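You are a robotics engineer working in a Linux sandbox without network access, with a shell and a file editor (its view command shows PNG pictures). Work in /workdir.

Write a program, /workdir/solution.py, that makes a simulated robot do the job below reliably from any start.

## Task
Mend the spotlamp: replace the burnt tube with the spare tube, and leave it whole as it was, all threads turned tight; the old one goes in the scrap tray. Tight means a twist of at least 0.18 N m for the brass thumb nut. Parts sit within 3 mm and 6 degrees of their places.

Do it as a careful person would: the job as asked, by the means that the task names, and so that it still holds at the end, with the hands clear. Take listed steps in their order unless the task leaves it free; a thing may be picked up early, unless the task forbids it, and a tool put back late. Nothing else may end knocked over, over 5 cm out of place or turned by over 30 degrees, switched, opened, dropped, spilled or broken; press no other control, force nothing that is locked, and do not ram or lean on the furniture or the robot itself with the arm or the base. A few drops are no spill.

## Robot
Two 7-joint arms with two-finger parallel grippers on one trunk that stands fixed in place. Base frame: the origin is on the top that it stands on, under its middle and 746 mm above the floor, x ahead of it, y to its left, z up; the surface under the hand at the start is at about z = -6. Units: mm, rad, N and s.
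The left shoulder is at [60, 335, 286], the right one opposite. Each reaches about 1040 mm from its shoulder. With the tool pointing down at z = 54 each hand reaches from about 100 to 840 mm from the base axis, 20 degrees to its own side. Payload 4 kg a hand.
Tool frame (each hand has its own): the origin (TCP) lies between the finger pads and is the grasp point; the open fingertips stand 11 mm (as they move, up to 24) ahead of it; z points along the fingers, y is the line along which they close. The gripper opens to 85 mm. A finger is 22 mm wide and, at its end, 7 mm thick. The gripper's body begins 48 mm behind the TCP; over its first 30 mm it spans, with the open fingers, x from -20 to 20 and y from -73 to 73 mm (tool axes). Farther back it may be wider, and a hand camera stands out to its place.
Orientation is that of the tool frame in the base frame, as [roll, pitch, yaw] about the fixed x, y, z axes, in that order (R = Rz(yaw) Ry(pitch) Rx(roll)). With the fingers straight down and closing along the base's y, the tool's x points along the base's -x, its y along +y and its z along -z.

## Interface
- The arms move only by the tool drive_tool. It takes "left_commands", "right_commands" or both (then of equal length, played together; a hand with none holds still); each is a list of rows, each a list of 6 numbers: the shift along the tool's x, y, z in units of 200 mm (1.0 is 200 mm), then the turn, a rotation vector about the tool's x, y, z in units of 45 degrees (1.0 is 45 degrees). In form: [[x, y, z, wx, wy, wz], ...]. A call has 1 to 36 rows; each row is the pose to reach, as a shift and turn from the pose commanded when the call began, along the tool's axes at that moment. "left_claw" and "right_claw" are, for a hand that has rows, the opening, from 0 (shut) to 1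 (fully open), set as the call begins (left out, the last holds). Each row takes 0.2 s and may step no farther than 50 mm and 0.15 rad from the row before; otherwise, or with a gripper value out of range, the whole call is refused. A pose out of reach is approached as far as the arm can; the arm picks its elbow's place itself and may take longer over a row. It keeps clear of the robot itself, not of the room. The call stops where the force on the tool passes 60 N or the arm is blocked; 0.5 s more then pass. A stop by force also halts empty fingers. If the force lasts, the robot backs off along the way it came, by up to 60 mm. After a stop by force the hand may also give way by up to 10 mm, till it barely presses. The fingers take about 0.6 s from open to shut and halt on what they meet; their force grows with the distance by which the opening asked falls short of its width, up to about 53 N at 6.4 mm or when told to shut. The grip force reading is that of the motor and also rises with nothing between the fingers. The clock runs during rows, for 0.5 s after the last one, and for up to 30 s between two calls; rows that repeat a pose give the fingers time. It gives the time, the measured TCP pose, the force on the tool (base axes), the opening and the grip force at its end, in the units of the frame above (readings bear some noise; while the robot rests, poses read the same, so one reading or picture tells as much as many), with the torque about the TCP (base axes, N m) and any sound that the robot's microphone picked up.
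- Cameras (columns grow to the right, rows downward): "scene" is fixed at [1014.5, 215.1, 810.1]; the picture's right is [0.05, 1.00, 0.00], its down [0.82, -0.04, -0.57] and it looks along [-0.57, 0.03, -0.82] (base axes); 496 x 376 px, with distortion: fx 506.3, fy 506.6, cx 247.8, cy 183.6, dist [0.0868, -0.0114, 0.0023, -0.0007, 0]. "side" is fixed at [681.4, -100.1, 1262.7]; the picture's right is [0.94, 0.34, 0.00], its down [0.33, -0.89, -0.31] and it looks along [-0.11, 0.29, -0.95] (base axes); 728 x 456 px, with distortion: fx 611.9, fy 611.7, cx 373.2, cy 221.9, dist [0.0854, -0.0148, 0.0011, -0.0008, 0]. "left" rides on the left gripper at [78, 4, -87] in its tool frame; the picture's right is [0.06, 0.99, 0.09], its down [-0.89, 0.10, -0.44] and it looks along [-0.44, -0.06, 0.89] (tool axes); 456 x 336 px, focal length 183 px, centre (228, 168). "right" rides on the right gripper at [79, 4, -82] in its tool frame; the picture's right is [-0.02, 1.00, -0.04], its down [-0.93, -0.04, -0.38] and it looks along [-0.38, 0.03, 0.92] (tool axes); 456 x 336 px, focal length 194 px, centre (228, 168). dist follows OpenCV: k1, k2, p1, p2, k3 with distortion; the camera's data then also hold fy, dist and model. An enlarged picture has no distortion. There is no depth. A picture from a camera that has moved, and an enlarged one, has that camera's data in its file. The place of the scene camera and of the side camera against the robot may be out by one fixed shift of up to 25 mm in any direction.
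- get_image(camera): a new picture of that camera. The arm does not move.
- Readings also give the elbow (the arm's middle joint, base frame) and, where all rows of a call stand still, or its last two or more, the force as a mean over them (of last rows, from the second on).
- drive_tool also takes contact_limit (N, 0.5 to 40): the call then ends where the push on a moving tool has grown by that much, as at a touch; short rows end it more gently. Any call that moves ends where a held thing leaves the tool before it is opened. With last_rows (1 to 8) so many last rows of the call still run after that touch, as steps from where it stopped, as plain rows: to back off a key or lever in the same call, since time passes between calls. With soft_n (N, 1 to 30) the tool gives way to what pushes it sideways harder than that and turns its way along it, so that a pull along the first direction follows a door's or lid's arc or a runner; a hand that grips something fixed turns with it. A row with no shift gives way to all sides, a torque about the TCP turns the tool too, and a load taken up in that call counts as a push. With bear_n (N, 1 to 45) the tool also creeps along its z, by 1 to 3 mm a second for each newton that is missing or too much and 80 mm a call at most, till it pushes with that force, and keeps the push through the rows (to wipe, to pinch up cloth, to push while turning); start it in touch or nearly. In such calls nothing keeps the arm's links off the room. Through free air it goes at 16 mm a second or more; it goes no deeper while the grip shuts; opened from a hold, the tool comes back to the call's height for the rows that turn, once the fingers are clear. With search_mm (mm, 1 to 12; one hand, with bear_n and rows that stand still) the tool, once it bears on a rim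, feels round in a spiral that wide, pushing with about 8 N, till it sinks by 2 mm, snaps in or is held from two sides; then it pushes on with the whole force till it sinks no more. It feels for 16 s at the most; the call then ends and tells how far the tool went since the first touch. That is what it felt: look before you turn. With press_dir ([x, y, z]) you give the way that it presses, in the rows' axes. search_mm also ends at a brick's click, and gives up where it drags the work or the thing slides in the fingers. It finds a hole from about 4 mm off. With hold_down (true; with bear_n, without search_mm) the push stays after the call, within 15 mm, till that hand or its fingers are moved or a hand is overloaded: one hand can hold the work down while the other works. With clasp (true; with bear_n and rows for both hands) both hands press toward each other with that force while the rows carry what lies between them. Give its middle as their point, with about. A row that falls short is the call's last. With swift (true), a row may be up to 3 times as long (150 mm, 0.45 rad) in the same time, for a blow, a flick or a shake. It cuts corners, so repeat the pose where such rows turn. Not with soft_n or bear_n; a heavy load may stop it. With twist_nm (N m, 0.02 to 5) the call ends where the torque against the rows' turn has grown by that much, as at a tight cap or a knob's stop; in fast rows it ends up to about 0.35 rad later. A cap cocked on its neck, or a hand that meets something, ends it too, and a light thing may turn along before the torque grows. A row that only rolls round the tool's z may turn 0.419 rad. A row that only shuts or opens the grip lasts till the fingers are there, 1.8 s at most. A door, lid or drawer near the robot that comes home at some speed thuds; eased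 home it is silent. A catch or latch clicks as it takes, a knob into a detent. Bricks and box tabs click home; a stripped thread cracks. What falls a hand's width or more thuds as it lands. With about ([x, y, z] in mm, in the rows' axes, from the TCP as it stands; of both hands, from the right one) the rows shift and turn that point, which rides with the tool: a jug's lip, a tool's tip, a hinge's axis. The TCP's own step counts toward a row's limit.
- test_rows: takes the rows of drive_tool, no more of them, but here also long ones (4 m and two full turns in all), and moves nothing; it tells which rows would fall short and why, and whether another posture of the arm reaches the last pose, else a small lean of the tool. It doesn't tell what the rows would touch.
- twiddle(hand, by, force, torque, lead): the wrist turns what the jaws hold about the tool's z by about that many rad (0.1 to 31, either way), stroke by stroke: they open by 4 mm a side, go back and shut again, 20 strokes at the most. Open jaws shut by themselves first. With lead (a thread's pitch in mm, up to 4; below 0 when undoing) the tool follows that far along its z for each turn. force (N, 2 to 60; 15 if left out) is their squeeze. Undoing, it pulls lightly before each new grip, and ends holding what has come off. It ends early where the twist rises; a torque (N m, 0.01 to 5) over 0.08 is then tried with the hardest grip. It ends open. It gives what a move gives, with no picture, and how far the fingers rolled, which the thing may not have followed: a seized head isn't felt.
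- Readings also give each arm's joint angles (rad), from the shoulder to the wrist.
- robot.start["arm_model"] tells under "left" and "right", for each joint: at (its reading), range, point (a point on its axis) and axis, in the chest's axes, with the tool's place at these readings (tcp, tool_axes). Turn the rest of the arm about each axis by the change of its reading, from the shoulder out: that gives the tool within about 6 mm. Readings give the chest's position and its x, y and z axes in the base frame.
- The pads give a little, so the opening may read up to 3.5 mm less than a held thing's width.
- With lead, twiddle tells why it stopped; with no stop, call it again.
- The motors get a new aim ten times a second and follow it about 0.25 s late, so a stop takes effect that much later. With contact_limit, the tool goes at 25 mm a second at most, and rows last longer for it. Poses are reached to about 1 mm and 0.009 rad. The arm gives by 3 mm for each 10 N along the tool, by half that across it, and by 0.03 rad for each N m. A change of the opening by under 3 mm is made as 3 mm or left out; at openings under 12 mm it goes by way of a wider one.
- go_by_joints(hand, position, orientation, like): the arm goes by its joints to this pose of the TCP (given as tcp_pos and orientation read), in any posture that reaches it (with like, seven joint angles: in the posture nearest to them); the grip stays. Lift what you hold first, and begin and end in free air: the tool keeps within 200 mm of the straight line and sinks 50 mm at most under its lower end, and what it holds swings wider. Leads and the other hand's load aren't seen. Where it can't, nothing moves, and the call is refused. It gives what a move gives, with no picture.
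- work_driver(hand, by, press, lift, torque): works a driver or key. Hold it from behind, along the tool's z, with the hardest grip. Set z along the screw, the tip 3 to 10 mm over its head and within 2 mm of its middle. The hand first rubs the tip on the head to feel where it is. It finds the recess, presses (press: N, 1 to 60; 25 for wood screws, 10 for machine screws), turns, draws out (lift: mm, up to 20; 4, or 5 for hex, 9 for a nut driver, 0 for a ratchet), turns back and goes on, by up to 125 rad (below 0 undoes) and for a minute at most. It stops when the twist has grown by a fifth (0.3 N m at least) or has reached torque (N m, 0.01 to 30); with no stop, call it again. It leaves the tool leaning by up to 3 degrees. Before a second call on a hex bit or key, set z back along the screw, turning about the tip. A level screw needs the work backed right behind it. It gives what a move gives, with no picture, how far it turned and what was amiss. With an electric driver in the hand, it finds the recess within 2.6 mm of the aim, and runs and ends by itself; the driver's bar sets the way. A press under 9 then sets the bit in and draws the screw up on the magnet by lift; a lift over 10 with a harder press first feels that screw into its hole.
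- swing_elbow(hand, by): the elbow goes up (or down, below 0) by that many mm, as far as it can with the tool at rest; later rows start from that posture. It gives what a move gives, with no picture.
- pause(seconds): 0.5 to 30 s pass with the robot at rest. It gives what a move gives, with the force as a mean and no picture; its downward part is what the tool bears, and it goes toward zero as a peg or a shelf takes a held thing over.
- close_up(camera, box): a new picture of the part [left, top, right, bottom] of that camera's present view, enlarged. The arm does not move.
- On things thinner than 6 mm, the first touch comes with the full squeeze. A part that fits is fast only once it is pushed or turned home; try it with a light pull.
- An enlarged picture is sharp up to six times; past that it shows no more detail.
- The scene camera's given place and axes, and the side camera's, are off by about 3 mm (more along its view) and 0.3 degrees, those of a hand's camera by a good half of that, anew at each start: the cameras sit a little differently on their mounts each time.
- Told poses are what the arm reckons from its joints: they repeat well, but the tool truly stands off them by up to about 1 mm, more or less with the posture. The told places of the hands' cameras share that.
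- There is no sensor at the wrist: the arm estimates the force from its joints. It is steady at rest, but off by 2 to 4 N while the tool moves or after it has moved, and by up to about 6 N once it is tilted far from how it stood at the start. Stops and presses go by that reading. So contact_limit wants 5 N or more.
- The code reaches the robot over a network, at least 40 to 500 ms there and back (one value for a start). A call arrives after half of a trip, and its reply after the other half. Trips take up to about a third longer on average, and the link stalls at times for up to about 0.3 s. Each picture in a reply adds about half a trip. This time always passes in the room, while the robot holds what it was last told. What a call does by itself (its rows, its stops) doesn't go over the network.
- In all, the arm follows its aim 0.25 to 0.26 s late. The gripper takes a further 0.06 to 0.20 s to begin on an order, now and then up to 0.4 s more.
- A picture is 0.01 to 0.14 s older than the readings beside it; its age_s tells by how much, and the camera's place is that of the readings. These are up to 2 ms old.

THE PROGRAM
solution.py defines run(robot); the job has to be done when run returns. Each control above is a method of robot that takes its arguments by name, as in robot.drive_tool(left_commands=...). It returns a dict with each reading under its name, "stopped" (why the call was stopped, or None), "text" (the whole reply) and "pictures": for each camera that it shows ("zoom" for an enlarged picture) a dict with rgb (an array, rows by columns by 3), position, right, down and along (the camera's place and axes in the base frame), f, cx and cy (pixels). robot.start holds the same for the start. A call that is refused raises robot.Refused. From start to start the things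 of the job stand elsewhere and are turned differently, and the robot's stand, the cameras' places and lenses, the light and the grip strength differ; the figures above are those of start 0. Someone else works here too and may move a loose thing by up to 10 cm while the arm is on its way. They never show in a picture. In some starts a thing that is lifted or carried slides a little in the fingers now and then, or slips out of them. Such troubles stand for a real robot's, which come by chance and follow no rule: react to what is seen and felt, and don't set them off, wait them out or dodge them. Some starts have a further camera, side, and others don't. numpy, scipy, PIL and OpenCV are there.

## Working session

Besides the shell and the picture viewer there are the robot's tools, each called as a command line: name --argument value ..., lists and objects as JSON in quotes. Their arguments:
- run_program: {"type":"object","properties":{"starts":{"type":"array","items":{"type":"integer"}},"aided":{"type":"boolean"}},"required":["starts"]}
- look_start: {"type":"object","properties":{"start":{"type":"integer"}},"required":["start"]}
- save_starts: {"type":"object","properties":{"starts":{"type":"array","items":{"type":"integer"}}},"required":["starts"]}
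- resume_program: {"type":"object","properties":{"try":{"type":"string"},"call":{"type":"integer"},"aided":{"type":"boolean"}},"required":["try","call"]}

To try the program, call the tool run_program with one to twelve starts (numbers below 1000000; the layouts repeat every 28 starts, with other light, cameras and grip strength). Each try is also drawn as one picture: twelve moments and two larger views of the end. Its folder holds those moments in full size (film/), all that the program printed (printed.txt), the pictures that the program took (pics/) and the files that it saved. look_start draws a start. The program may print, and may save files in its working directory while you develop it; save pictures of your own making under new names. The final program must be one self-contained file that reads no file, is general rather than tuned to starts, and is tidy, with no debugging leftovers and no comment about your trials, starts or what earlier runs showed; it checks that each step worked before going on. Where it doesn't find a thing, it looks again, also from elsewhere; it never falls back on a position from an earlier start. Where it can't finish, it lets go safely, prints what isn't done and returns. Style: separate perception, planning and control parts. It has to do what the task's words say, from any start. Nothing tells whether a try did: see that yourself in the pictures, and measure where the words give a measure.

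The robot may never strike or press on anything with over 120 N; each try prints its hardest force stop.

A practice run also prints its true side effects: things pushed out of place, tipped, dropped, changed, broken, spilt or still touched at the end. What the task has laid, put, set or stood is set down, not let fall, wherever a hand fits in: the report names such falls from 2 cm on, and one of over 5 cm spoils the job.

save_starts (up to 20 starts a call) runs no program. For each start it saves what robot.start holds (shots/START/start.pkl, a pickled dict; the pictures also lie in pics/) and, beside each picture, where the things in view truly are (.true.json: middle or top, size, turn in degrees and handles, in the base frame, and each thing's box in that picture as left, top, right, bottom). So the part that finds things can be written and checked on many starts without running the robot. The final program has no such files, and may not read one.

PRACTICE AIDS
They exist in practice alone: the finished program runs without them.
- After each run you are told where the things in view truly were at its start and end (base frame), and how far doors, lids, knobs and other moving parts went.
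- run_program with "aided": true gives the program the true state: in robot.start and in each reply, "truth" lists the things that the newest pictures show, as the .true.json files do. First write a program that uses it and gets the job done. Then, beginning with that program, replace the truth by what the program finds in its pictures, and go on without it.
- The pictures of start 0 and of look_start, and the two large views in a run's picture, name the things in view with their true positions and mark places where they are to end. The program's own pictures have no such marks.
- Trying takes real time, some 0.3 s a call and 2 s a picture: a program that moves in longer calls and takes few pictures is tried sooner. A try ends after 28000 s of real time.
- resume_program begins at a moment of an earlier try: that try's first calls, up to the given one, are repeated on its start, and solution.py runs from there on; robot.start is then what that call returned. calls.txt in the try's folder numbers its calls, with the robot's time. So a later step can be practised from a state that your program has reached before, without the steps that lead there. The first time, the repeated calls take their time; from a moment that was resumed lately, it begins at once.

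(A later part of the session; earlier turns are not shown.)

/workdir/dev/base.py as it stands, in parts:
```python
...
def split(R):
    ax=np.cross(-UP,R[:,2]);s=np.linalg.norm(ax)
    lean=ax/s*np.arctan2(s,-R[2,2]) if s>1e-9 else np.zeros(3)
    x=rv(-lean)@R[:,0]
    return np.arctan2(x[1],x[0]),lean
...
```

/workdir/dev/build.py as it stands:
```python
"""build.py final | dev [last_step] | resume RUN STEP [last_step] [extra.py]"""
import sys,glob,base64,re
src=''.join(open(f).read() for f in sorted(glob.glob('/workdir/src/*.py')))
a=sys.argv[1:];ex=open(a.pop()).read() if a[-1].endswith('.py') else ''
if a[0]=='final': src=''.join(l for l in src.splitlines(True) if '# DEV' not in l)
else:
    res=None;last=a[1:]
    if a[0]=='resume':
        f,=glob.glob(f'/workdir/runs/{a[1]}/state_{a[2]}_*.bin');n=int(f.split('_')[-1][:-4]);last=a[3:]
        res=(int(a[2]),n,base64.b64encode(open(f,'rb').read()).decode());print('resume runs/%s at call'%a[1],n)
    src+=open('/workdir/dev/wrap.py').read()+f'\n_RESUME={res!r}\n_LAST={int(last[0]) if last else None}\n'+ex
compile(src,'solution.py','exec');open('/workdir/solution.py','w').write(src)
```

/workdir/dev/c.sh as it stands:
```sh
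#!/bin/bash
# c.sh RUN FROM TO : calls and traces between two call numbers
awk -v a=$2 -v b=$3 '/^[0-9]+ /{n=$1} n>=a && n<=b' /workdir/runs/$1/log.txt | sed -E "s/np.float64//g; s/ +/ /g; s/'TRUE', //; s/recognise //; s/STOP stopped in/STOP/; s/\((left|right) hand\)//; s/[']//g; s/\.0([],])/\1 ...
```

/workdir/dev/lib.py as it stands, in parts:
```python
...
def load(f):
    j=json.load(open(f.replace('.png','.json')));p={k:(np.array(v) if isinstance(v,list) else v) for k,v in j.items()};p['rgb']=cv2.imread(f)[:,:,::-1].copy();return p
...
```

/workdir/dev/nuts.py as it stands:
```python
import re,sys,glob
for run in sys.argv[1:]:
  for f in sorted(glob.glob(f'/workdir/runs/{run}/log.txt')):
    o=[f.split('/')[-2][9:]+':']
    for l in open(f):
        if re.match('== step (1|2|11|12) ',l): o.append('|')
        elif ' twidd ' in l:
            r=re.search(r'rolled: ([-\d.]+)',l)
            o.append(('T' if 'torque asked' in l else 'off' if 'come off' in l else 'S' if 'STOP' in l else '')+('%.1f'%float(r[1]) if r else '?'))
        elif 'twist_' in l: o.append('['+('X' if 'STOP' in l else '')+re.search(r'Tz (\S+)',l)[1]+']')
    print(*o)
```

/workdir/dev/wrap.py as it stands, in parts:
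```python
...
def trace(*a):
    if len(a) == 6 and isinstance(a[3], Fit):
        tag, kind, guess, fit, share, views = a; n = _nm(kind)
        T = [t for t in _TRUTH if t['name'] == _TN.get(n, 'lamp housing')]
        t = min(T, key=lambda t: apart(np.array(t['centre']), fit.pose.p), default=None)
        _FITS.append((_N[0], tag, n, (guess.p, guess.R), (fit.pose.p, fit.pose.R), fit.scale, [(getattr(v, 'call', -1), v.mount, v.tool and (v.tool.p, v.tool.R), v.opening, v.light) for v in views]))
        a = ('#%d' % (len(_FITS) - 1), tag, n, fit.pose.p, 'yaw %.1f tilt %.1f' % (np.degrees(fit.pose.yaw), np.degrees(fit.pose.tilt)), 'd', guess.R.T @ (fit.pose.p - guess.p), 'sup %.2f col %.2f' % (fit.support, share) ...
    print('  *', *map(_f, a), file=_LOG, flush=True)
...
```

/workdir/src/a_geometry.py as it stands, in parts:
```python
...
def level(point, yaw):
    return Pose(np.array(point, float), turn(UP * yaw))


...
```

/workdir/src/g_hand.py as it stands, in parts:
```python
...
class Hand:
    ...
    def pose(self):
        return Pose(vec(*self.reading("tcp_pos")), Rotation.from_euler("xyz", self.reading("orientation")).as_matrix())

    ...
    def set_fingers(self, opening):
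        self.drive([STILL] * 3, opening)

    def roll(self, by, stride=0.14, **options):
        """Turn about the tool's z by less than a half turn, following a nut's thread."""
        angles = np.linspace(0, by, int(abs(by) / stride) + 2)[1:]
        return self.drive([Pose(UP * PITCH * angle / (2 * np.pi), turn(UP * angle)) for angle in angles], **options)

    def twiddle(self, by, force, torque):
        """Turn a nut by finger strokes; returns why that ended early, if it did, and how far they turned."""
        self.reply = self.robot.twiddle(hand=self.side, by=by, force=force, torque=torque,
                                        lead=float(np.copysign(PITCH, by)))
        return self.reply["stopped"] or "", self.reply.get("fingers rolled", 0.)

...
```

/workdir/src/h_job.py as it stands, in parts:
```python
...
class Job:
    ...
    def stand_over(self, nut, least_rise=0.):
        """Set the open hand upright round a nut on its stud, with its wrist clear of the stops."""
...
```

```bash
cd /workdir && python3 - <<'E'
import json,glob,numpy as np
o=[]
for s in range(28):
    f=glob.glob(f'shots/{s}/**/*scene*.true.json',recursive=True)[0]
    d=json.load(open(f))
    L=d if isinstance(d,list) else d.get('things',d)
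    for t in L:
        if 'housing' in t.get('name',''):
            m=np.array(t['centre']);o.append(f"{s}:({m[0]:.0f},{m[1]:.0f}) y{t['yaw']:.0f} L{np.hypot(m[0]-60,m[1]-335):.0f} R{np.hypot(m[0]-60,m[1]+335):.0f}")
print(' | '.join(o))
E
cat > dev/x_tw.py <<'E'

def _tr(job, tag):
    h = job.fitter.hand; r = job.robot.get_image(camera='left')
    o = [(t['name'][:7], t['centre'], t['yaw'], t['tilt']) for t in _TRUTH if t['name'] in ('lamp housing', 'brass thumb nut') and t['centre'][2] > 20]
    trace(tag, o)
def extra(job):
    h = job.fitter.hand; rb = job.robot; _N[0] = 335
    def tw(**k):
        h.reply = rb.twiddle(hand=h.side, **k); trace(h.reply['text'].split('\n')[0:1], h.reply.get('strokes')); _tr(job, 'after')
    _tr(job, 'start')
    for f in (3, 6, 10, 15):
        tw(by=0.25, force=f, lead=1.)
    tw(by=-0.25, force=6, lead=-1.)
    tw(by=-0.25, force=15, lead=-1.)
    tw(by=-0.25, force=50, torque=0.04, lead=-1.)
    tw(by=0.25, force=50, torque=0.04, lead=1.)
    tw(by=0.25, force=50, lead=1.)
    h.set_fingers(0); _tr(job, 'shut')
    for way in (-1, -1, 1, 1):
        h.roll(way * 0.12, 0.03); _tr(job, 'roll')
    h.set_fingers(34)
E
python3 dev/build.py resume 023_start22 11 11 dev/x_tw.py
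```

```text
0:(456,319) y13 L396 R765 | 1:(473,382) y44 L416 R827 | 2:(490,303) y114 L431 R769 | 3:(542,249) y39 L490 R757 | 4:(594,207) y20 L549 R761 | 5:(540,129) y62 L522 R668 | 6:(608,-8) y50 L646 R638 | 7:(529,46) y54 L551 R604 | 8:(574,-79) y69 L660 R574 | 9:(447,-182) y-38 L646 R416 | 10:(629,-26) y-52 L674 R647 | 11:(532,179) y91 L497 R698 | 12:(604,-208) y4 L769 R559 | 13:(556,428) y48 L505 R910 | 14:(553,226) y78 L505 R747 | 15:(631,74) y45 L628 R702 | 16:(435,294) y19 L377 R732 | 17:(550,-249) y-5 L762 R497 | 18:(416,345) y2 L356 R768 | 19:(655,34) y31 L667 R700 | 20:(515,-217) y-16 L715 R470 | 21:(399,368) y61 L341 R780 | 22:(661,153) y31 L628 R774 | 23:(513,246) y67 L462 R737 | 24:(516,190) y57 L478 R695 | 25:(506,390) y56 L449 R851 | 26:(603,260) y59 L548 R806 | 27:(504,178) y2 L471 R678
resume runs/023_start22 at call 297
```

resume_program --try "runs/026_start22" --call 335 --aided true

```text
start 22: the program ran to its end; ended at 970 s after 34 calls; force stops 0; side effects: none; picture: runs/027_start22/film.png
truly, at the start (base frame, mm): lamp housing middle [661.0, 153.0, 34.0], turned 31.0 degrees; tube middle [677.0, 125.0, 33.0], turned 31.0 degrees; spare tube middle [812.0, 272.0, 1.0], turned -141.0 degrees; tube middle [645.0, 179.0, 33.0], turned 31.0 degrees; tube retainer middle [661.0, 153.0, 47.0], turned 31.0 degrees; filter screen middle [661.0, 153.0, 64.0], turned 31.0 degrees; safety grille middle [661.0, 153.0, 72.0], turned 31.0 degrees; brass thumb nut middle [587.0, 108.0, 72.0], turned 155.0 degrees; brass thumb nut middle [735.0, 197.0, 70.0], turned 31.0 degrees; burnt tube middle [661.0, 152.0, 33.0], turned 31.0 degrees; scrap top [748.0, 419.0, -3.0], turned -174.0 degrees; spotlamp leaflet middle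 [435.0, 431.0, 129.0], turned 42.0 degrees; ointment mill leaflet middle [245.0, 575.0, 129.0], turned -138.0 degrees
truly, at the end (base frame, mm): lamp housing middle [661.0, 160.0, 34.0], turned 28.0 degrees; tube middle [675.0, 132.0, 33.0], turned 28.0 degrees; spare tube middle [662.0, 160.0, 33.0], turned -152.0 degrees; tube middle [647.0, 188.0, 33.0], turned 28.0 degrees; tube retainer middle [661.0, 160.0, 47.0], turned 28.0 degrees; filter screen middle [662.0, 160.0, 64.0], turned 28.0 degrees; safety grille middle [662.0, 160.0, 72.0], turned 28.0 degrees; brass thumb nut middle [522.0, 29.0, 1.0], turned -30.0 degrees; brass thumb nut middle [738.0, 201.0, 70.0], turned 16.0 degrees; burnt tube middle [749.0, 418.0, 4.0], turned -84.0 degrees; scrap top [749.0, 419.0, -3.0], turned -174.0 degrees; tube rest middle [913.0, 285.0, 3.0], turned 25.0 degrees; scrap tray middle [749.0, 419.0, 7.0], turned -174.0 degrees
The spotlamp is mended.
```

```bash
cd /workdir && W=260 dev/c.sh 027_start22 0 999 | sed 's/j1 .* e[0-9]*//'
```

```text
298 drive l 3 {left_c: 0.47} t 938.9 [732.6 200.4 86.4] h-105.2 [0.1 0.1] F [-1.6 0.9 -0.4] Tz 0.05 w 40.2 g 0.1 j 1.559  
299 drive l 9 t 941.2 [728.8 202.5 369.3] h-105.3 [ -2. -11.2] F [-1.3 0 -1.1] Tz 0.09 w 40.2 g 0.1 j 1.623  
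 * start [(lamp ho [661 160 34] 28 0) (brass t [738 201 70] 16 0)]
337 twidd l 0 {by: 0.25 force: 3 lead: 1.0} t 943.6 [729.7 202.1 369.3] h-105.4 [ -2.3 -11. ] F [-0.5 0.4 -0.7] Tz 0.07 w 0.0 g 48.9 j 1.625  STOP the jaws are shut and hold nothing [rolled: 0]
 * [time_s: 943.6] 0
 * after [(lamp ho [661 160 34] 28 0) (brass t [738 201 70] 16 0)]
339 twidd l 0 {by: 0.25 force: 6 lead: 1.0} t 945.8 [729.7 202.1 369.3] h-105.4 [ -2.3 -11. ] F [-0.4 0.5 -0.8] Tz 0.06 w 0.0 g 48.4 j 1.625  STOP the jaws are shut and hold nothing [rolled: 0]
 * [time_s: 945.8] 0
 * after [(lamp ho [661 160 34] 28 0) (brass t [738 201 70] 16 0)]
341 twidd l 0 {by: 0.25 force: 10 lead: 1.0} t 947.9 [729.7 202.1 369.3] h-105.4 [ -2.3 -11. ] F [-0.5 0.4 -0.7] Tz 0.07 w 0.0 g 48.4 j 1.625  STOP the jaws are shut and hold nothing [rolled: 0]
 * [time_s: 947.9] 0
 * after [(lamp ho [661 160 34] 28 0) (brass t [738 201 70] 16 0)]
343 twidd l 0 {by: 0.25 force: 15 lead: 1.0} t 950.1 [729.7 202.1 369.3] h-105.4 [ -2.3 -11. ] F [-0.4 0.3 -1] Tz 0.08 w 0.0 g 48.0 j 1.625  STOP the jaws are shut and hold nothing [rolled: 0]
 * [time_s: 950.1] 0
 * after [(lamp ho [661 160 34] 28 0) (brass t [738 201 70] 16 0)]
345 twidd l 0 {by: -0.25 force: 6 lead: -1.0} t 952.2 [729.7 202.1 369.3] h-105.4 [ -2.3 -11. ] F [-0.5 0.4 -0.8] Tz 0.07 w 0.0 g 48.3 j 1.625  STOP the jaws are shut and hold nothing [rolled: 0]
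 * [time_s: 952.2] 0
 * after [(lamp ho [661 160 34] 28 0) (brass t [738 201 70] 16 0)]
347 twidd l 0 {by: -0.25 force: 15 lead: -1.0} t 954.4 [729.7 202.1 369.3] h-105.4 [ -2.3 -11. ] F [-0.4 0.2 -0.8] Tz 0.08 w 0.0 g 48.2 j 1.625  STOP the jaws are shut and hold nothing [rolled: 0]
 * [time_s: 954.4] 0
 * after [(lamp ho [661 160 34] 28 0) (brass t [738 201 70] 16 0)]
349 twidd l 0 {by: -0.25 force: 50 torque: 0.04 lead: -1.0} t 956.5 [729.7 202.1 369.3] h-105.4 [ -2.3 -11. ] F [-0.8 0.3 -0.8] Tz 0.07 w 0.0 g 47.7 j 1.625  STOP the jaws are shut and hold nothing [rolled: 0]
 * [time_s: 956.5] 0
 * after [(lamp ho [661 160 34] 28 0) (brass t [738 201 70] 16 0)]
351 twidd l 0 {by: 0.25 force: 50 torque: 0.04 lead: 1.0} t 958.6 [729.7 202.1 369.3] h-105.4 [ -2.3 -11. ] F [-0.6 0.3 -0.8] Tz 0.08 w 0.0 g 48.4 j 1.625  STOP the jaws are shut and hold nothing [rolled: 0]
 * [time_s: 958.6] 0
 * after [(lamp ho [661 160 34] 28 0) (brass t [738 201 70] 16 0)]
353 twidd l 0 {by: 0.25 force: 50 lead: 1.0} t 960.8 [729.7 202.1 369.3] h-105.4 [ -2.3 -11. ] F [-0.6 0.3 -0.9] Tz 0.08 w 0.0 g 48.5 j 1.625  STOP the jaws are shut and hold nothing [rolled: 0]
 * [time_s: 960.8] 0
 * after [(lamp ho [661 160 34] 28 0) (brass t [738 201 70] 16 0)]
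355 drive l 3 {left_c: 0.0} t 962.0 [729.7 202.1 369.3] h-105.4 [ -2.3 -11. ] F [-0.6 0.2 -0.8] Tz 0.07 w 0.0 g 48.2 j 1.625  
 * shut [(lamp ho [661 160 34] 28 0) (brass t [738 201 70] 16 0)]
357 drive l 5 t 963.7 [729.5 202 369.7] h-98.4 [ -2.2 -11.2] F [-2 -0.2 0.1] Tz 0.11 w 0.0 g 48.4 j 1.504  
 * roll [(lamp ho [661 160 34] 28 0) (brass t [738 201 70] 16 0)]
359 drive l 5 t 965.3 [729.5 202.4 369.1] h-91.6 [ -2.3 -10.7] F [-1.2 -0.4 0.1] Tz 0.09 w 0.0 g 48.0 j 1.393  
 * roll [(lamp ho [661 160 34] 28 0) (brass t [738 201 70] 16 0)]
361 drive l 5 t 967.0 [728.7 201.9 369.4] h-98.4 [ -2.4 -11. ] F [-1.1 0.5 -1] Tz 0.02 w 0.0 g 47.9 j 1.506  
 * roll [(lamp ho [661 160 34] 28 0) (brass t [738 201 70] 16 0)]
363 drive l 5 t 968.6 [729.2 202.7 369.4] h-105.3 [ -2.4 -11.3] F [-1.2 -0.3 -0.2] Tz 0.08 w 0.0 g 48.2 j 1.623  
 * roll [(lamp ho [661 160 34] 28 0) (brass t [738 201 70] 16 0)]
365 drive l 3 {left_c: 0.4} t 970.4 [729.4 202 369.2] h-105.4 [ -2.4 -11.3] F [-1 -0.3 -0.4] Tz 0.06 w 33.9 g 0.0 j 1.623  
real 33 s cpu 1
```

```bash
cd /workdir && echo 'Job.withdraw = lambda s: None' >> dev/x_tw.py && sed -i "s/; trace(h.reply\['text'\].*strokes'))//" dev/x_tw.py && python3 dev/build.py resume 023_start22 11 11 dev/x_tw.py
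```

```text
resume runs/023_start22 at call 297
```

resume_program --try "runs/026_start22" --call 335 --aided true

```text
start 22: the program ran to its end; ended at 1030 s after 32 calls; force stops 0; side effects: the hand isn't clear of uv housing; picture: runs/028_start22/film.png
truly, at the start (base frame, mm): lamp housing middle [661.0, 153.0, 34.0], turned 31.0 degrees; tube middle [677.0, 125.0, 33.0], turned 31.0 degrees; spare tube middle [812.0, 272.0, 1.0], turned -141.0 degrees; tube middle [645.0, 179.0, 33.0], turned 31.0 degrees; tube retainer middle [661.0, 153.0, 47.0], turned 31.0 degrees; filter screen middle [661.0, 153.0, 64.0], turned 31.0 degrees; safety grille middle [661.0, 153.0, 72.0], turned 31.0 degrees; brass thumb nut middle [587.0, 108.0, 72.0], turned 155.0 degrees; brass thumb nut middle [735.0, 197.0, 70.0], turned 31.0 degrees; burnt tube middle [661.0, 152.0, 33.0], turned 31.0 degrees; scrap top [748.0, 419.0, -3.0], turned -174.0 degrees; spotlamp leaflet middle [435.0, 431.0, 129.0], turned 42.0 degrees; ointment mill leaflet middle [245.0, 575.0, 129.0], turned -138.0 degrees
truly, at the end (base frame, mm): lamp housing middle [655.0, 235.0, 34.0], turned -22.0 degrees; tube middle [642.0, 206.0, 33.0], turned -22.0 degrees; spare tube middle [654.0, 236.0, 33.0], turned 158.0 degrees; tube middle [666.0, 265.0, 33.0], turned -22.0 degrees; tube retainer middle [654.0, 236.0, 47.0], turned -22.0 degrees; filter screen middle [655.0, 235.0, 64.0], turned -22.0 degrees; safety grille middle [656.0, 235.0, 72.0], turned -22.0 degrees; brass thumb nut middle [522.0, 29.0, 1.0], turned -30.0 degrees; brass thumb nut middle [735.0, 203.0, 70.0], turned -36.0 degrees; burnt tube middle [749.0, 418.0, 4.0], turned -84.0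 degrees; scrap top [749.0, 419.0, -3.0], turned -174.0 degrees; tube rest middle [913.0, 285.0, 3.0], turned 25.0 degrees; scrap tray middle [749.0, 419.0, 7.0], turned -174.0 degrees; spotlamp leaflet middle [435.0, 431.0, 129.0], turned 42.0 degrees
The spotlamp is mended.
```

```bash
cd /workdir && W=260 dev/c.sh 028_start22 0 999 | sed 's/j1 .* e[0-9]*//'
```

```text
 * start [(lamp ho [661 160 34] 28 0) (brass t [738 201 70] 16 0)]
337 twidd l 0 {by: 0.25 force: 3 lead: 1.0} t 942.8 [733.4 200.1 87.3] h-119.4 [-0.1 0.1] F [0 0.4 -0.4] Tz 0.07 w 35.3 g 0.0 j 1.796  [rolled: 0.244]
 * after [(lamp ho [652 174 34] 19 0) (brass t [734 202 70] 3 0)]
339 twidd l 0 {by: 0.25 force: 6 lead: 1.0} t 948.0 [733.4 200.3 87.4] h-133.8 [0. 0.1] F [-0.3 -0.4 -0.7] Tz -0.05 w 35.3 g 0.0 j 2.033  [rolled: 0.244]
 * after [(lamp ho [648 195 34] 4 0) (brass t [734 202 70] -11 0)]
341 twidd l 0 {by: 0.25 force: 10 lead: 1.0} t 953.3 [733.3 200.3 87.3] h-147.9 [0. 0.1] F [-1.2 -0.7 -0.2] Tz 0.03 w 35.3 g 0.1 j 2.265  [rolled: 0.244]
 * after [(lamp ho [649 216 34] -10 0) (brass t [734 202 70] -26 0)]
343 twidd l 0 {by: 0.25 force: 15 lead: 1.0} t 964.8 [733.5 200.1 87.5] h-161.4 [0. 0.1] F [-0.6 -0.2 -0.5] Tz 0.06 w 35.3 g 0.0 j 2.491  [rolled: 0.244]
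 * after [(lamp ho [656 237 34] -25 0) (brass t [735 201 70] -41 0)]
345 twidd l 0 {by: -0.25 force: 6 lead: -1.0} t 970.0 [733 200.2 87.6] h-147.0 [-0.1 0.2] F [-1.4 -0.3 -0.7] Tz 0.1 w 35.7 g 0.1 j 2.253  [rolled: -0.244]
 * after [(lamp ho [655 234 34] -22 0) (brass t [735 202 70] -37 0)]
347 twidd l 0 {by: -0.25 force: 15 lead: -1.0} t 975.6 [733.1 200.6 87.6] h-132.5 [-0.1 0.3] F [-1.7 -1 0.2] Tz 0.08 w 34.3 g 0.0 j 2.016  [rolled: -0.244]
 * after [(lamp ho [649 217 34] -9 0) (brass t [735 203 70] -24 0)]
349 twidd l 0 {by: -0.25 force: 50 torque: 0.04 lead: -1.0} t 987.9 [733 200.3 87.5] h-132.7 [-0.2 0.2] F [-2 0.2 -0.2] Tz 0.13 w 34.3 g 0.0 j 2.018  STOP TORQUE [rolled: 0]
 * after [(lamp ho [649 215 34] -8 0) (brass t [735 203 70] -24 0)]
351 twidd l 0 {by: 0.25 force: 50 torque: 0.04 lead: 1.0} t 1000.2 [733 200.9 87.5] h-132.2 [-0.2 0.2] F [-2.1 -1.3 0.6] Tz 0.04 w 34.3 g 0.2 j 2.009  STOP TORQUE [rolled: 0]
 * after [(lamp ho [649 217 34] -9 0) (brass t [735 203 70] -24 0)]
353 twidd l 0 {by: 0.25 force: 50 lead: 1.0} t 1020.3 [732.8 200.8 87.3] h-144.4 [-0.1 0.1] F [-1.2 -0.7 0.9] Tz 0.08 w 34.3 g 0.1 j 2.21  [rolled: 0.244]
 * after [(lamp ho [656 236 34] -22 0) (brass t [736 203 70] -37 0)]
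355 drive l 3 {left_c: 0.0} t 1021.9 [732.8 200.7 87.4] h-144.4 [-0.2 0.1] F [-1.4 0 2.2] Tz 0.08 w 22.8 g 71.9 j 2.21  
 * shut [(lamp ho [656 236 34] -22 0) (brass t [736 203 70] -37 0)]
357 drive l 5 t 1023.6 [732.7 201 87.4] h-137.8 [-0.2 0.2] F [-3.3 0.2 -0.3] Tz -0.02 w 22.8 g 71.9 j 2.103  
 * roll [(lamp ho [652 228 34] -16 0) (brass t [735 204 70] -31 0)]
359 drive l 5 t 1025.4 [732.8 201 87.4] h-131.1 [-0.2 0.2] F [-1.6 0.8 0.7] Tz -0.01 w 22.8 g 72.0 j 1.991  
 * roll [(lamp ho [650 219 34] -10 0) (brass t [735 204 70] -24 0)]
361 drive l 5 t 1027.1 [732.8 200.2 87.5] h-137.1 [-0.3 0.3] F [-3.3 -1.2 -0.4] Tz 0.19 w 22.8 g 71.6 j 2.091  
 * roll [(lamp ho [652 226 34] -15 0) (brass t [735 203 70] -29 0)]
363 drive l 5 t 1028.7 [732.4 200.6 87.5] h-144.1 [-0.3 0.3] F [-2 -1.1 0.1] Tz 0.24 w 22.8 g 72.2 j 2.208  
 * roll [(lamp ho [655 235 34] -22 0) (brass t [735 203 70] -36 0)]
365 drive l 3 {left_c: 0.4} t 1030.5 [732.4 200.5 87.4] h-144.3 [-0.3 0.3] F [-1.4 -0.4 0] Tz -0.01 w 34.3 g 0.0 j 2.21  
real 178 s cpu 1
```

```bash
cd /workdir
cat > dev/x_tw.py <<'E'

def _tr(job, tag):
    h = job.fitter.hand; r = job.robot.get_image(camera=h.side)
    o = [(t['name'][:7], t['centre'], t['yaw'], t['tilt']) for t in _TRUTH if t['name'] in ('lamp housing', 'brass thumb nut') and t['centre'][2] > 20]
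    trace(tag, o)
def extra(job):
    h = job.fitter.hand; rb = job.robot; _N[0] = 320
    nut = job.nuts[0]; nut.pose = level(h.pose.p, 0.)
    def tw(**k):
        job.stand_over(nut)
        h.reply = rb.twiddle(hand=h.side, **k); trace(h.reply.get('strokes')); _tr(job, 'after')
    _tr(job, 'start')
    tw(by=8, force=50, torque=0.04, lead=1.)
    tw(by=8, force=50, torque=0.02, lead=1.)
    tw(by=8, force=20, torque=0.03, lead=1.)
    tw(by=3, force=20, torque=0.01, lead=1.)
    tw(by=8, force=20, torque=0.04, lead=1.)
    tw(by=0.3, force=20, torque=0.04, lead=1.)
    tw(by=0.3, force=20, torque=0.06, lead=1.)
    tw(by=0.3, force=20, torque=0.08, lead=1.)
Job.withdraw = lambda s: None
E
python3 dev/build.py resume 023_start22 11 11 dev/x_tw.py
```

```text
resume runs/023_start22 at call 297
```

resume_program --try "runs/026_start22" --call 320 --aided true

```text
start 22: the program ran to its end; ended at 1050 s after 32 calls; force stops 0; side effects: the hand isn't clear of uv housing; picture: runs/029_start22/film.png
truly, at the start (base frame, mm): lamp housing middle [661.0, 153.0, 34.0], turned 31.0 degrees; tube middle [677.0, 125.0, 33.0], turned 31.0 degrees; spare tube middle [812.0, 272.0, 1.0], turned -141.0 degrees; tube middle [645.0, 179.0, 33.0], turned 31.0 degrees; tube retainer middle [661.0, 153.0, 47.0], turned 31.0 degrees; filter screen middle [661.0, 153.0, 64.0], turned 31.0 degrees; safety grille middle [661.0, 153.0, 72.0], turned 31.0 degrees; brass thumb nut middle [587.0, 108.0, 72.0], turned 155.0 degrees; brass thumb nut middle [735.0, 197.0, 70.0], turned 31.0 degrees; burnt tube middle [661.0, 152.0, 33.0], turned 31.0 degrees; scrap top [748.0, 419.0, -3.0], turned -174.0 degrees; spotlamp leaflet middle [435.0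, 431.0, 129.0], turned 42.0 degrees; ointment mill leaflet middle [245.0, 575.0, 129.0], turned -138.0 degrees
truly, at the end (base frame, mm): lamp housing middle [663.0, 154.0, 34.0], turned 32.0 degrees; tube middle [679.0, 127.0, 33.0], turned 32.0 degrees; spare tube middle [663.0, 155.0, 33.0], turned -148.0 degrees; tube middle [646.0, 181.0, 33.0], turned 32.0 degrees; tube retainer middle [662.0, 154.0, 47.0], turned 32.0 degrees; filter screen middle [662.0, 154.0, 64.0], turned 31.0 degrees; safety grille middle [662.0, 154.0, 72.0], turned 32.0 degrees; brass thumb nut middle [522.0, 29.0, 1.0], turned -30.0 degrees; brass thumb nut middle [736.0, 200.0, 70.0], turned 51.0 degrees; burnt tube middle [749.0, 418.0, 4.0], turned -84.0 degrees; scrap top [749.0, 419.0, -3.0], turned -174.0 degrees; tube rest middle [913.0, 285.0, 3.0], turned 25.0 degrees; scrap tray middle [749.0, 419.0, 7.0], turned -174.0 degrees; spotlamp leaflet middle [435.0, 431.0, 129.0], turned 42.0 degrees
The spotlamp is mended.
```

```bash
cd /workdir && W=260 dev/c.sh 029_start22 0 999 | sed 's/j1 .* e[0-9]*//' | grep -v ' drive '
```

```text
 * start [(lamp ho [662 155 34] 32 0) (brass t [735 201 75] 36 0)]
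323 twidd l 0 {by: 8 force: 50 torque: 0.04 lead: 1.0} t 809.8 [735.3 201.6 94.2] h-98.5 [-0.4 0.2] F [-1.2 0.2 1.3] Tz 0.14 w 34.6 g 0.1 j 1.459  [rolled: 7.994]
 * 4
 * after [(lamp ho [662 155 34] 32 0) (brass t [735 202 74] -62 0)]
327 twidd l 0 {by: 8 force: 50 torque: 0.02 lead: 1.0} t 881.7 [735.5 202.4 93.1] h-73.3 [-0.1 -0.2] F [-1.3 -0.5 -0.6] Tz -0.1 w 34.3 g 0.1 j 1.038  [rolled: 6.894]
 * 7
 * after [(lamp ho [662 156 34] 33 0) (brass t [735 202 73] -97 0)]
331 twidd l 0 {by: 8 force: 20 torque: 0.03 lead: 1.0} t 928.6 [735.5 202.2 91.9] h-170.5 [ 0.4 -0.3] F [-2.3 0.4 -1] Tz 0.04 w 35.7 g 0.1 j 2.642  [rolled: 7.994]
 * 5
 * after [(lamp ho [662 156 34] 33 0) (brass t [735 202 72] 164 0)]
334 twidd l 0 {by: 3 force: 20 torque: 0.01 lead: 1.0} t 961.5 [735.8 200.4 91.9] h-24.3 [-0.6 0.2] F [-1.7 -0.8 0.1] Tz 0.0 w 35.7 g 0.2 j 0.237  STOP TORQUE [rolled: 1.012]
 * 4
 * after [(lamp ho [662 155 34] 32 0) (brass t [736 200 71] 105 0)]
337 twidd l 0 {by: 8 force: 20 torque: 0.04 lead: 1.0} t 1009.0 [735.9 201 90.8] h-1.5 [0.3 0.5] F [-1.9 0.3 0.5] Tz 0.02 w 36.0 g 0.1 j -0.145  STOP TORQUE [rolled: 6.894]
 * 5
 * after [(lamp ho [662 155 34] 32 0) (brass t [735 201 70] 68 0)]
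340 twidd l 0 {by: 0.3 force: 20 torque: 0.04 lead: 1.0} t 1021.9 [735.8 200.8 91] h-16.8 [-0.1 -0.2] F [-0.9 0.5 0.8] Tz 0.02 w 34.6 g 0.1 j 0.106  STOP TORQUE [rolled: 0.017]
 * 2
 * after [(lamp ho [662 155 34] 32 0) (brass t [735 201 70] 52 0)]
346 twidd l 0 {by: 0.3 force: 20 torque: 0.06 lead: 1.0} t 1037.7 [735.9 200.5 91.2] h-17.1 [ 0. -0.3] F [-1.2 -0.3 -0.8] Tz 0.16 w 34.6 g 0.1 j 0.112  STOP TORQUE [rolled: 0.017]
 * 2
 * after [(lamp ho [662 155 34] 32 0) (brass t [736 201 70] 52 0)]
349 twidd l 0 {by: 0.3 force: 20 torque: 0.08 lead: 1.0} t 1050.0 [735.2 200 90.6] h-18.1 [ 0. -0.] F [-1.2 -0.2 0.2] Tz 0.12 w 34.6 g 0.2 j 0.127  STOP TORQUE [rolled: 0.035]
 * 2
 * after [(lamp ho [663 154 34] 32 0) (brass t [736 200 70] 51 0)]
real 487 s cpu 1
```

```bash
cd /workdir && python3 dev/nuts.py '023_*' | cut -c1-250 | head -50; grep -c "twist_" runs/02[123]_*/log.txt | tr '\n' ' '; for f in runs/023_*/log.txt; do awk '/== step [12] /{on=1} /== step 3 /{on=0} on' $f | grep -A3 "'contac': 10" | grep -E "GRILLE|'contac': 10" | sed -E 's/.* (h-?[0-9.]+) .*/\1/; s/.*yaw ([-0-9.]+) tilt.*sup ([0-9.]+) col ([0-9.]+).*/y\1 s\2 c\3;/' | tr '\n' ' '; echo; done
```

```text
1: | -9.0 -13.4 off-12.6 | -9.0 -13.3 off-12.6 | 15.0 13.4 T3.5 T0.1 T0.0 | 15.0 14.1 T2.5 0.3 T0.0 0.2
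10: | -9.0 -12.9 -12.6 off-9.4 | -9.0 -12.9 -12.6 off-9.4 | 15.0 15.0 T12.8 T0.1 0.2 | | 15.0 12.9 12.6 T2.5 T0.0 0.2
19: | -9.0 -12.6 T-6.5 [-0.07] [X-0.2] [-0.23] [-0.25] [-0.24] | -9.0 -12.9 T-6.3 [X-0.28] [-0.19] [-0.12] | 15.0 12.9 T8.3 T0.1 T0.0 | 15.0 13.3 T7.9 T0.1 T0.0
22: | -9.0 -12.7 off-12.6 | -9.0 -13.1 off-3.1 | 15.0 13.3 T2.5 0.3 0.3 0.3 T0.0 0.2 | 15.0 13.6 T2.4 T0.0 0.2
24: | -9.0 -13.4 off-6.3 | -9.0 -13.4 off-6.5 | 15.0 13.8 T6.3 T0.0 0.2 | 15.0 13.8 T6.5 T0.1 T0.0
26: | -9.0 -13.1 off-9.4 | -9.0 -13.4 -12.4 T-6.5 [X-0.29] [-0.28] [0.0] | 15.0 13.3 T14.5 T0.0 T0.0 | 15.0 13.4 12.6 T1.8 T0.0 T0.0
27: | -9.0 -13.3 off-6.3 | -9.0 -13.6 off-9.4 | 15.0 13.3 T5.2 T0.1 T0.0 | 15.0 13.8 T4.3 T0.1 T0.0
3: | -9.0 -13.3 -12.6 off-9.4 | -9.0 -13.6 -12.6 off-12.6 | 15.0 13.6 15.0 T2.3 T0.0 0.2 | 15.0 13.6 12.6 T5.2 T0.0 0.2
6: | -9.0 -12.7 off-6.3 | -9.0 -12.9 -12.6 off-6.3 | 15.0 13.1 T11.0 T0.0 0.2 | 15.0 13.4 T10.6 0.3 T0.0 0.2
8: | -9.0 -12.9 off-12.6 | -9.0 -13.4 -12.6 T-0.0 [-0.09] [-0.09] [-0.06]
runs/022_start1/log.txt:0 runs/022_start10/log.txt:0 runs/022_start19/log.txt:0 runs/022_start20/log.txt:0 runs/022_start22/log.txt:0 runs/022_start26/log.txt:0 runs/022_start3/log.txt:0 runs/022_start6/log.txt:0 runs/023_start1/log.txt:0 runs/023_start10/log.txt:0 runs/023_start19/log.txt:8 runs/023_start22/log.txt:0 runs/023_start24/log.txt:0 runs/023_start26/log.txt:3 runs/023_start27/log.txt:0 runs/023_start3/log.txt:0 runs/023_start6/log.txt:0 runs/023_start8/log.txt:3 h-141.5 y44.1 s0.95 c0.90; h-138.2 y43.9 s0.90 c0.88; 
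h-163.9 y-52.6 s0.83 c0.93; h-148.5 y-51.8 s0.90 c0.93; 
h111.2 y39.1 s0.67 c0.00; h118.4 y45.6 s0.51 c0.77; 
h153.7 y32.2 s0.93 c0.93; h162.2 y32.0 s0.95 c0.00; 
h-163.4 y57.1 s0.94 c0.94; h-172.4 y57.4 s0.94 c0.00; 
h-174.5 y59.0 s0.89 c0.93; h168.7 y59.2 s0.91 c0.00; 
h179.4 y2.2 s0.87 c0.90; h-168.2 y1.3 s0.87 c0.67; 
h-167.6 y38.1 s0.91 c0.93; h-163.2 y39.5 s0.85 c0.00; 
h141.8 y50.4 s0.85 c0.93; h135.7 y50.8 s0.90 c0.92; 
h-152.5 y68.7 s0.90 c0.94; h151.5 y69.1 s0.81 c0.92; 
```

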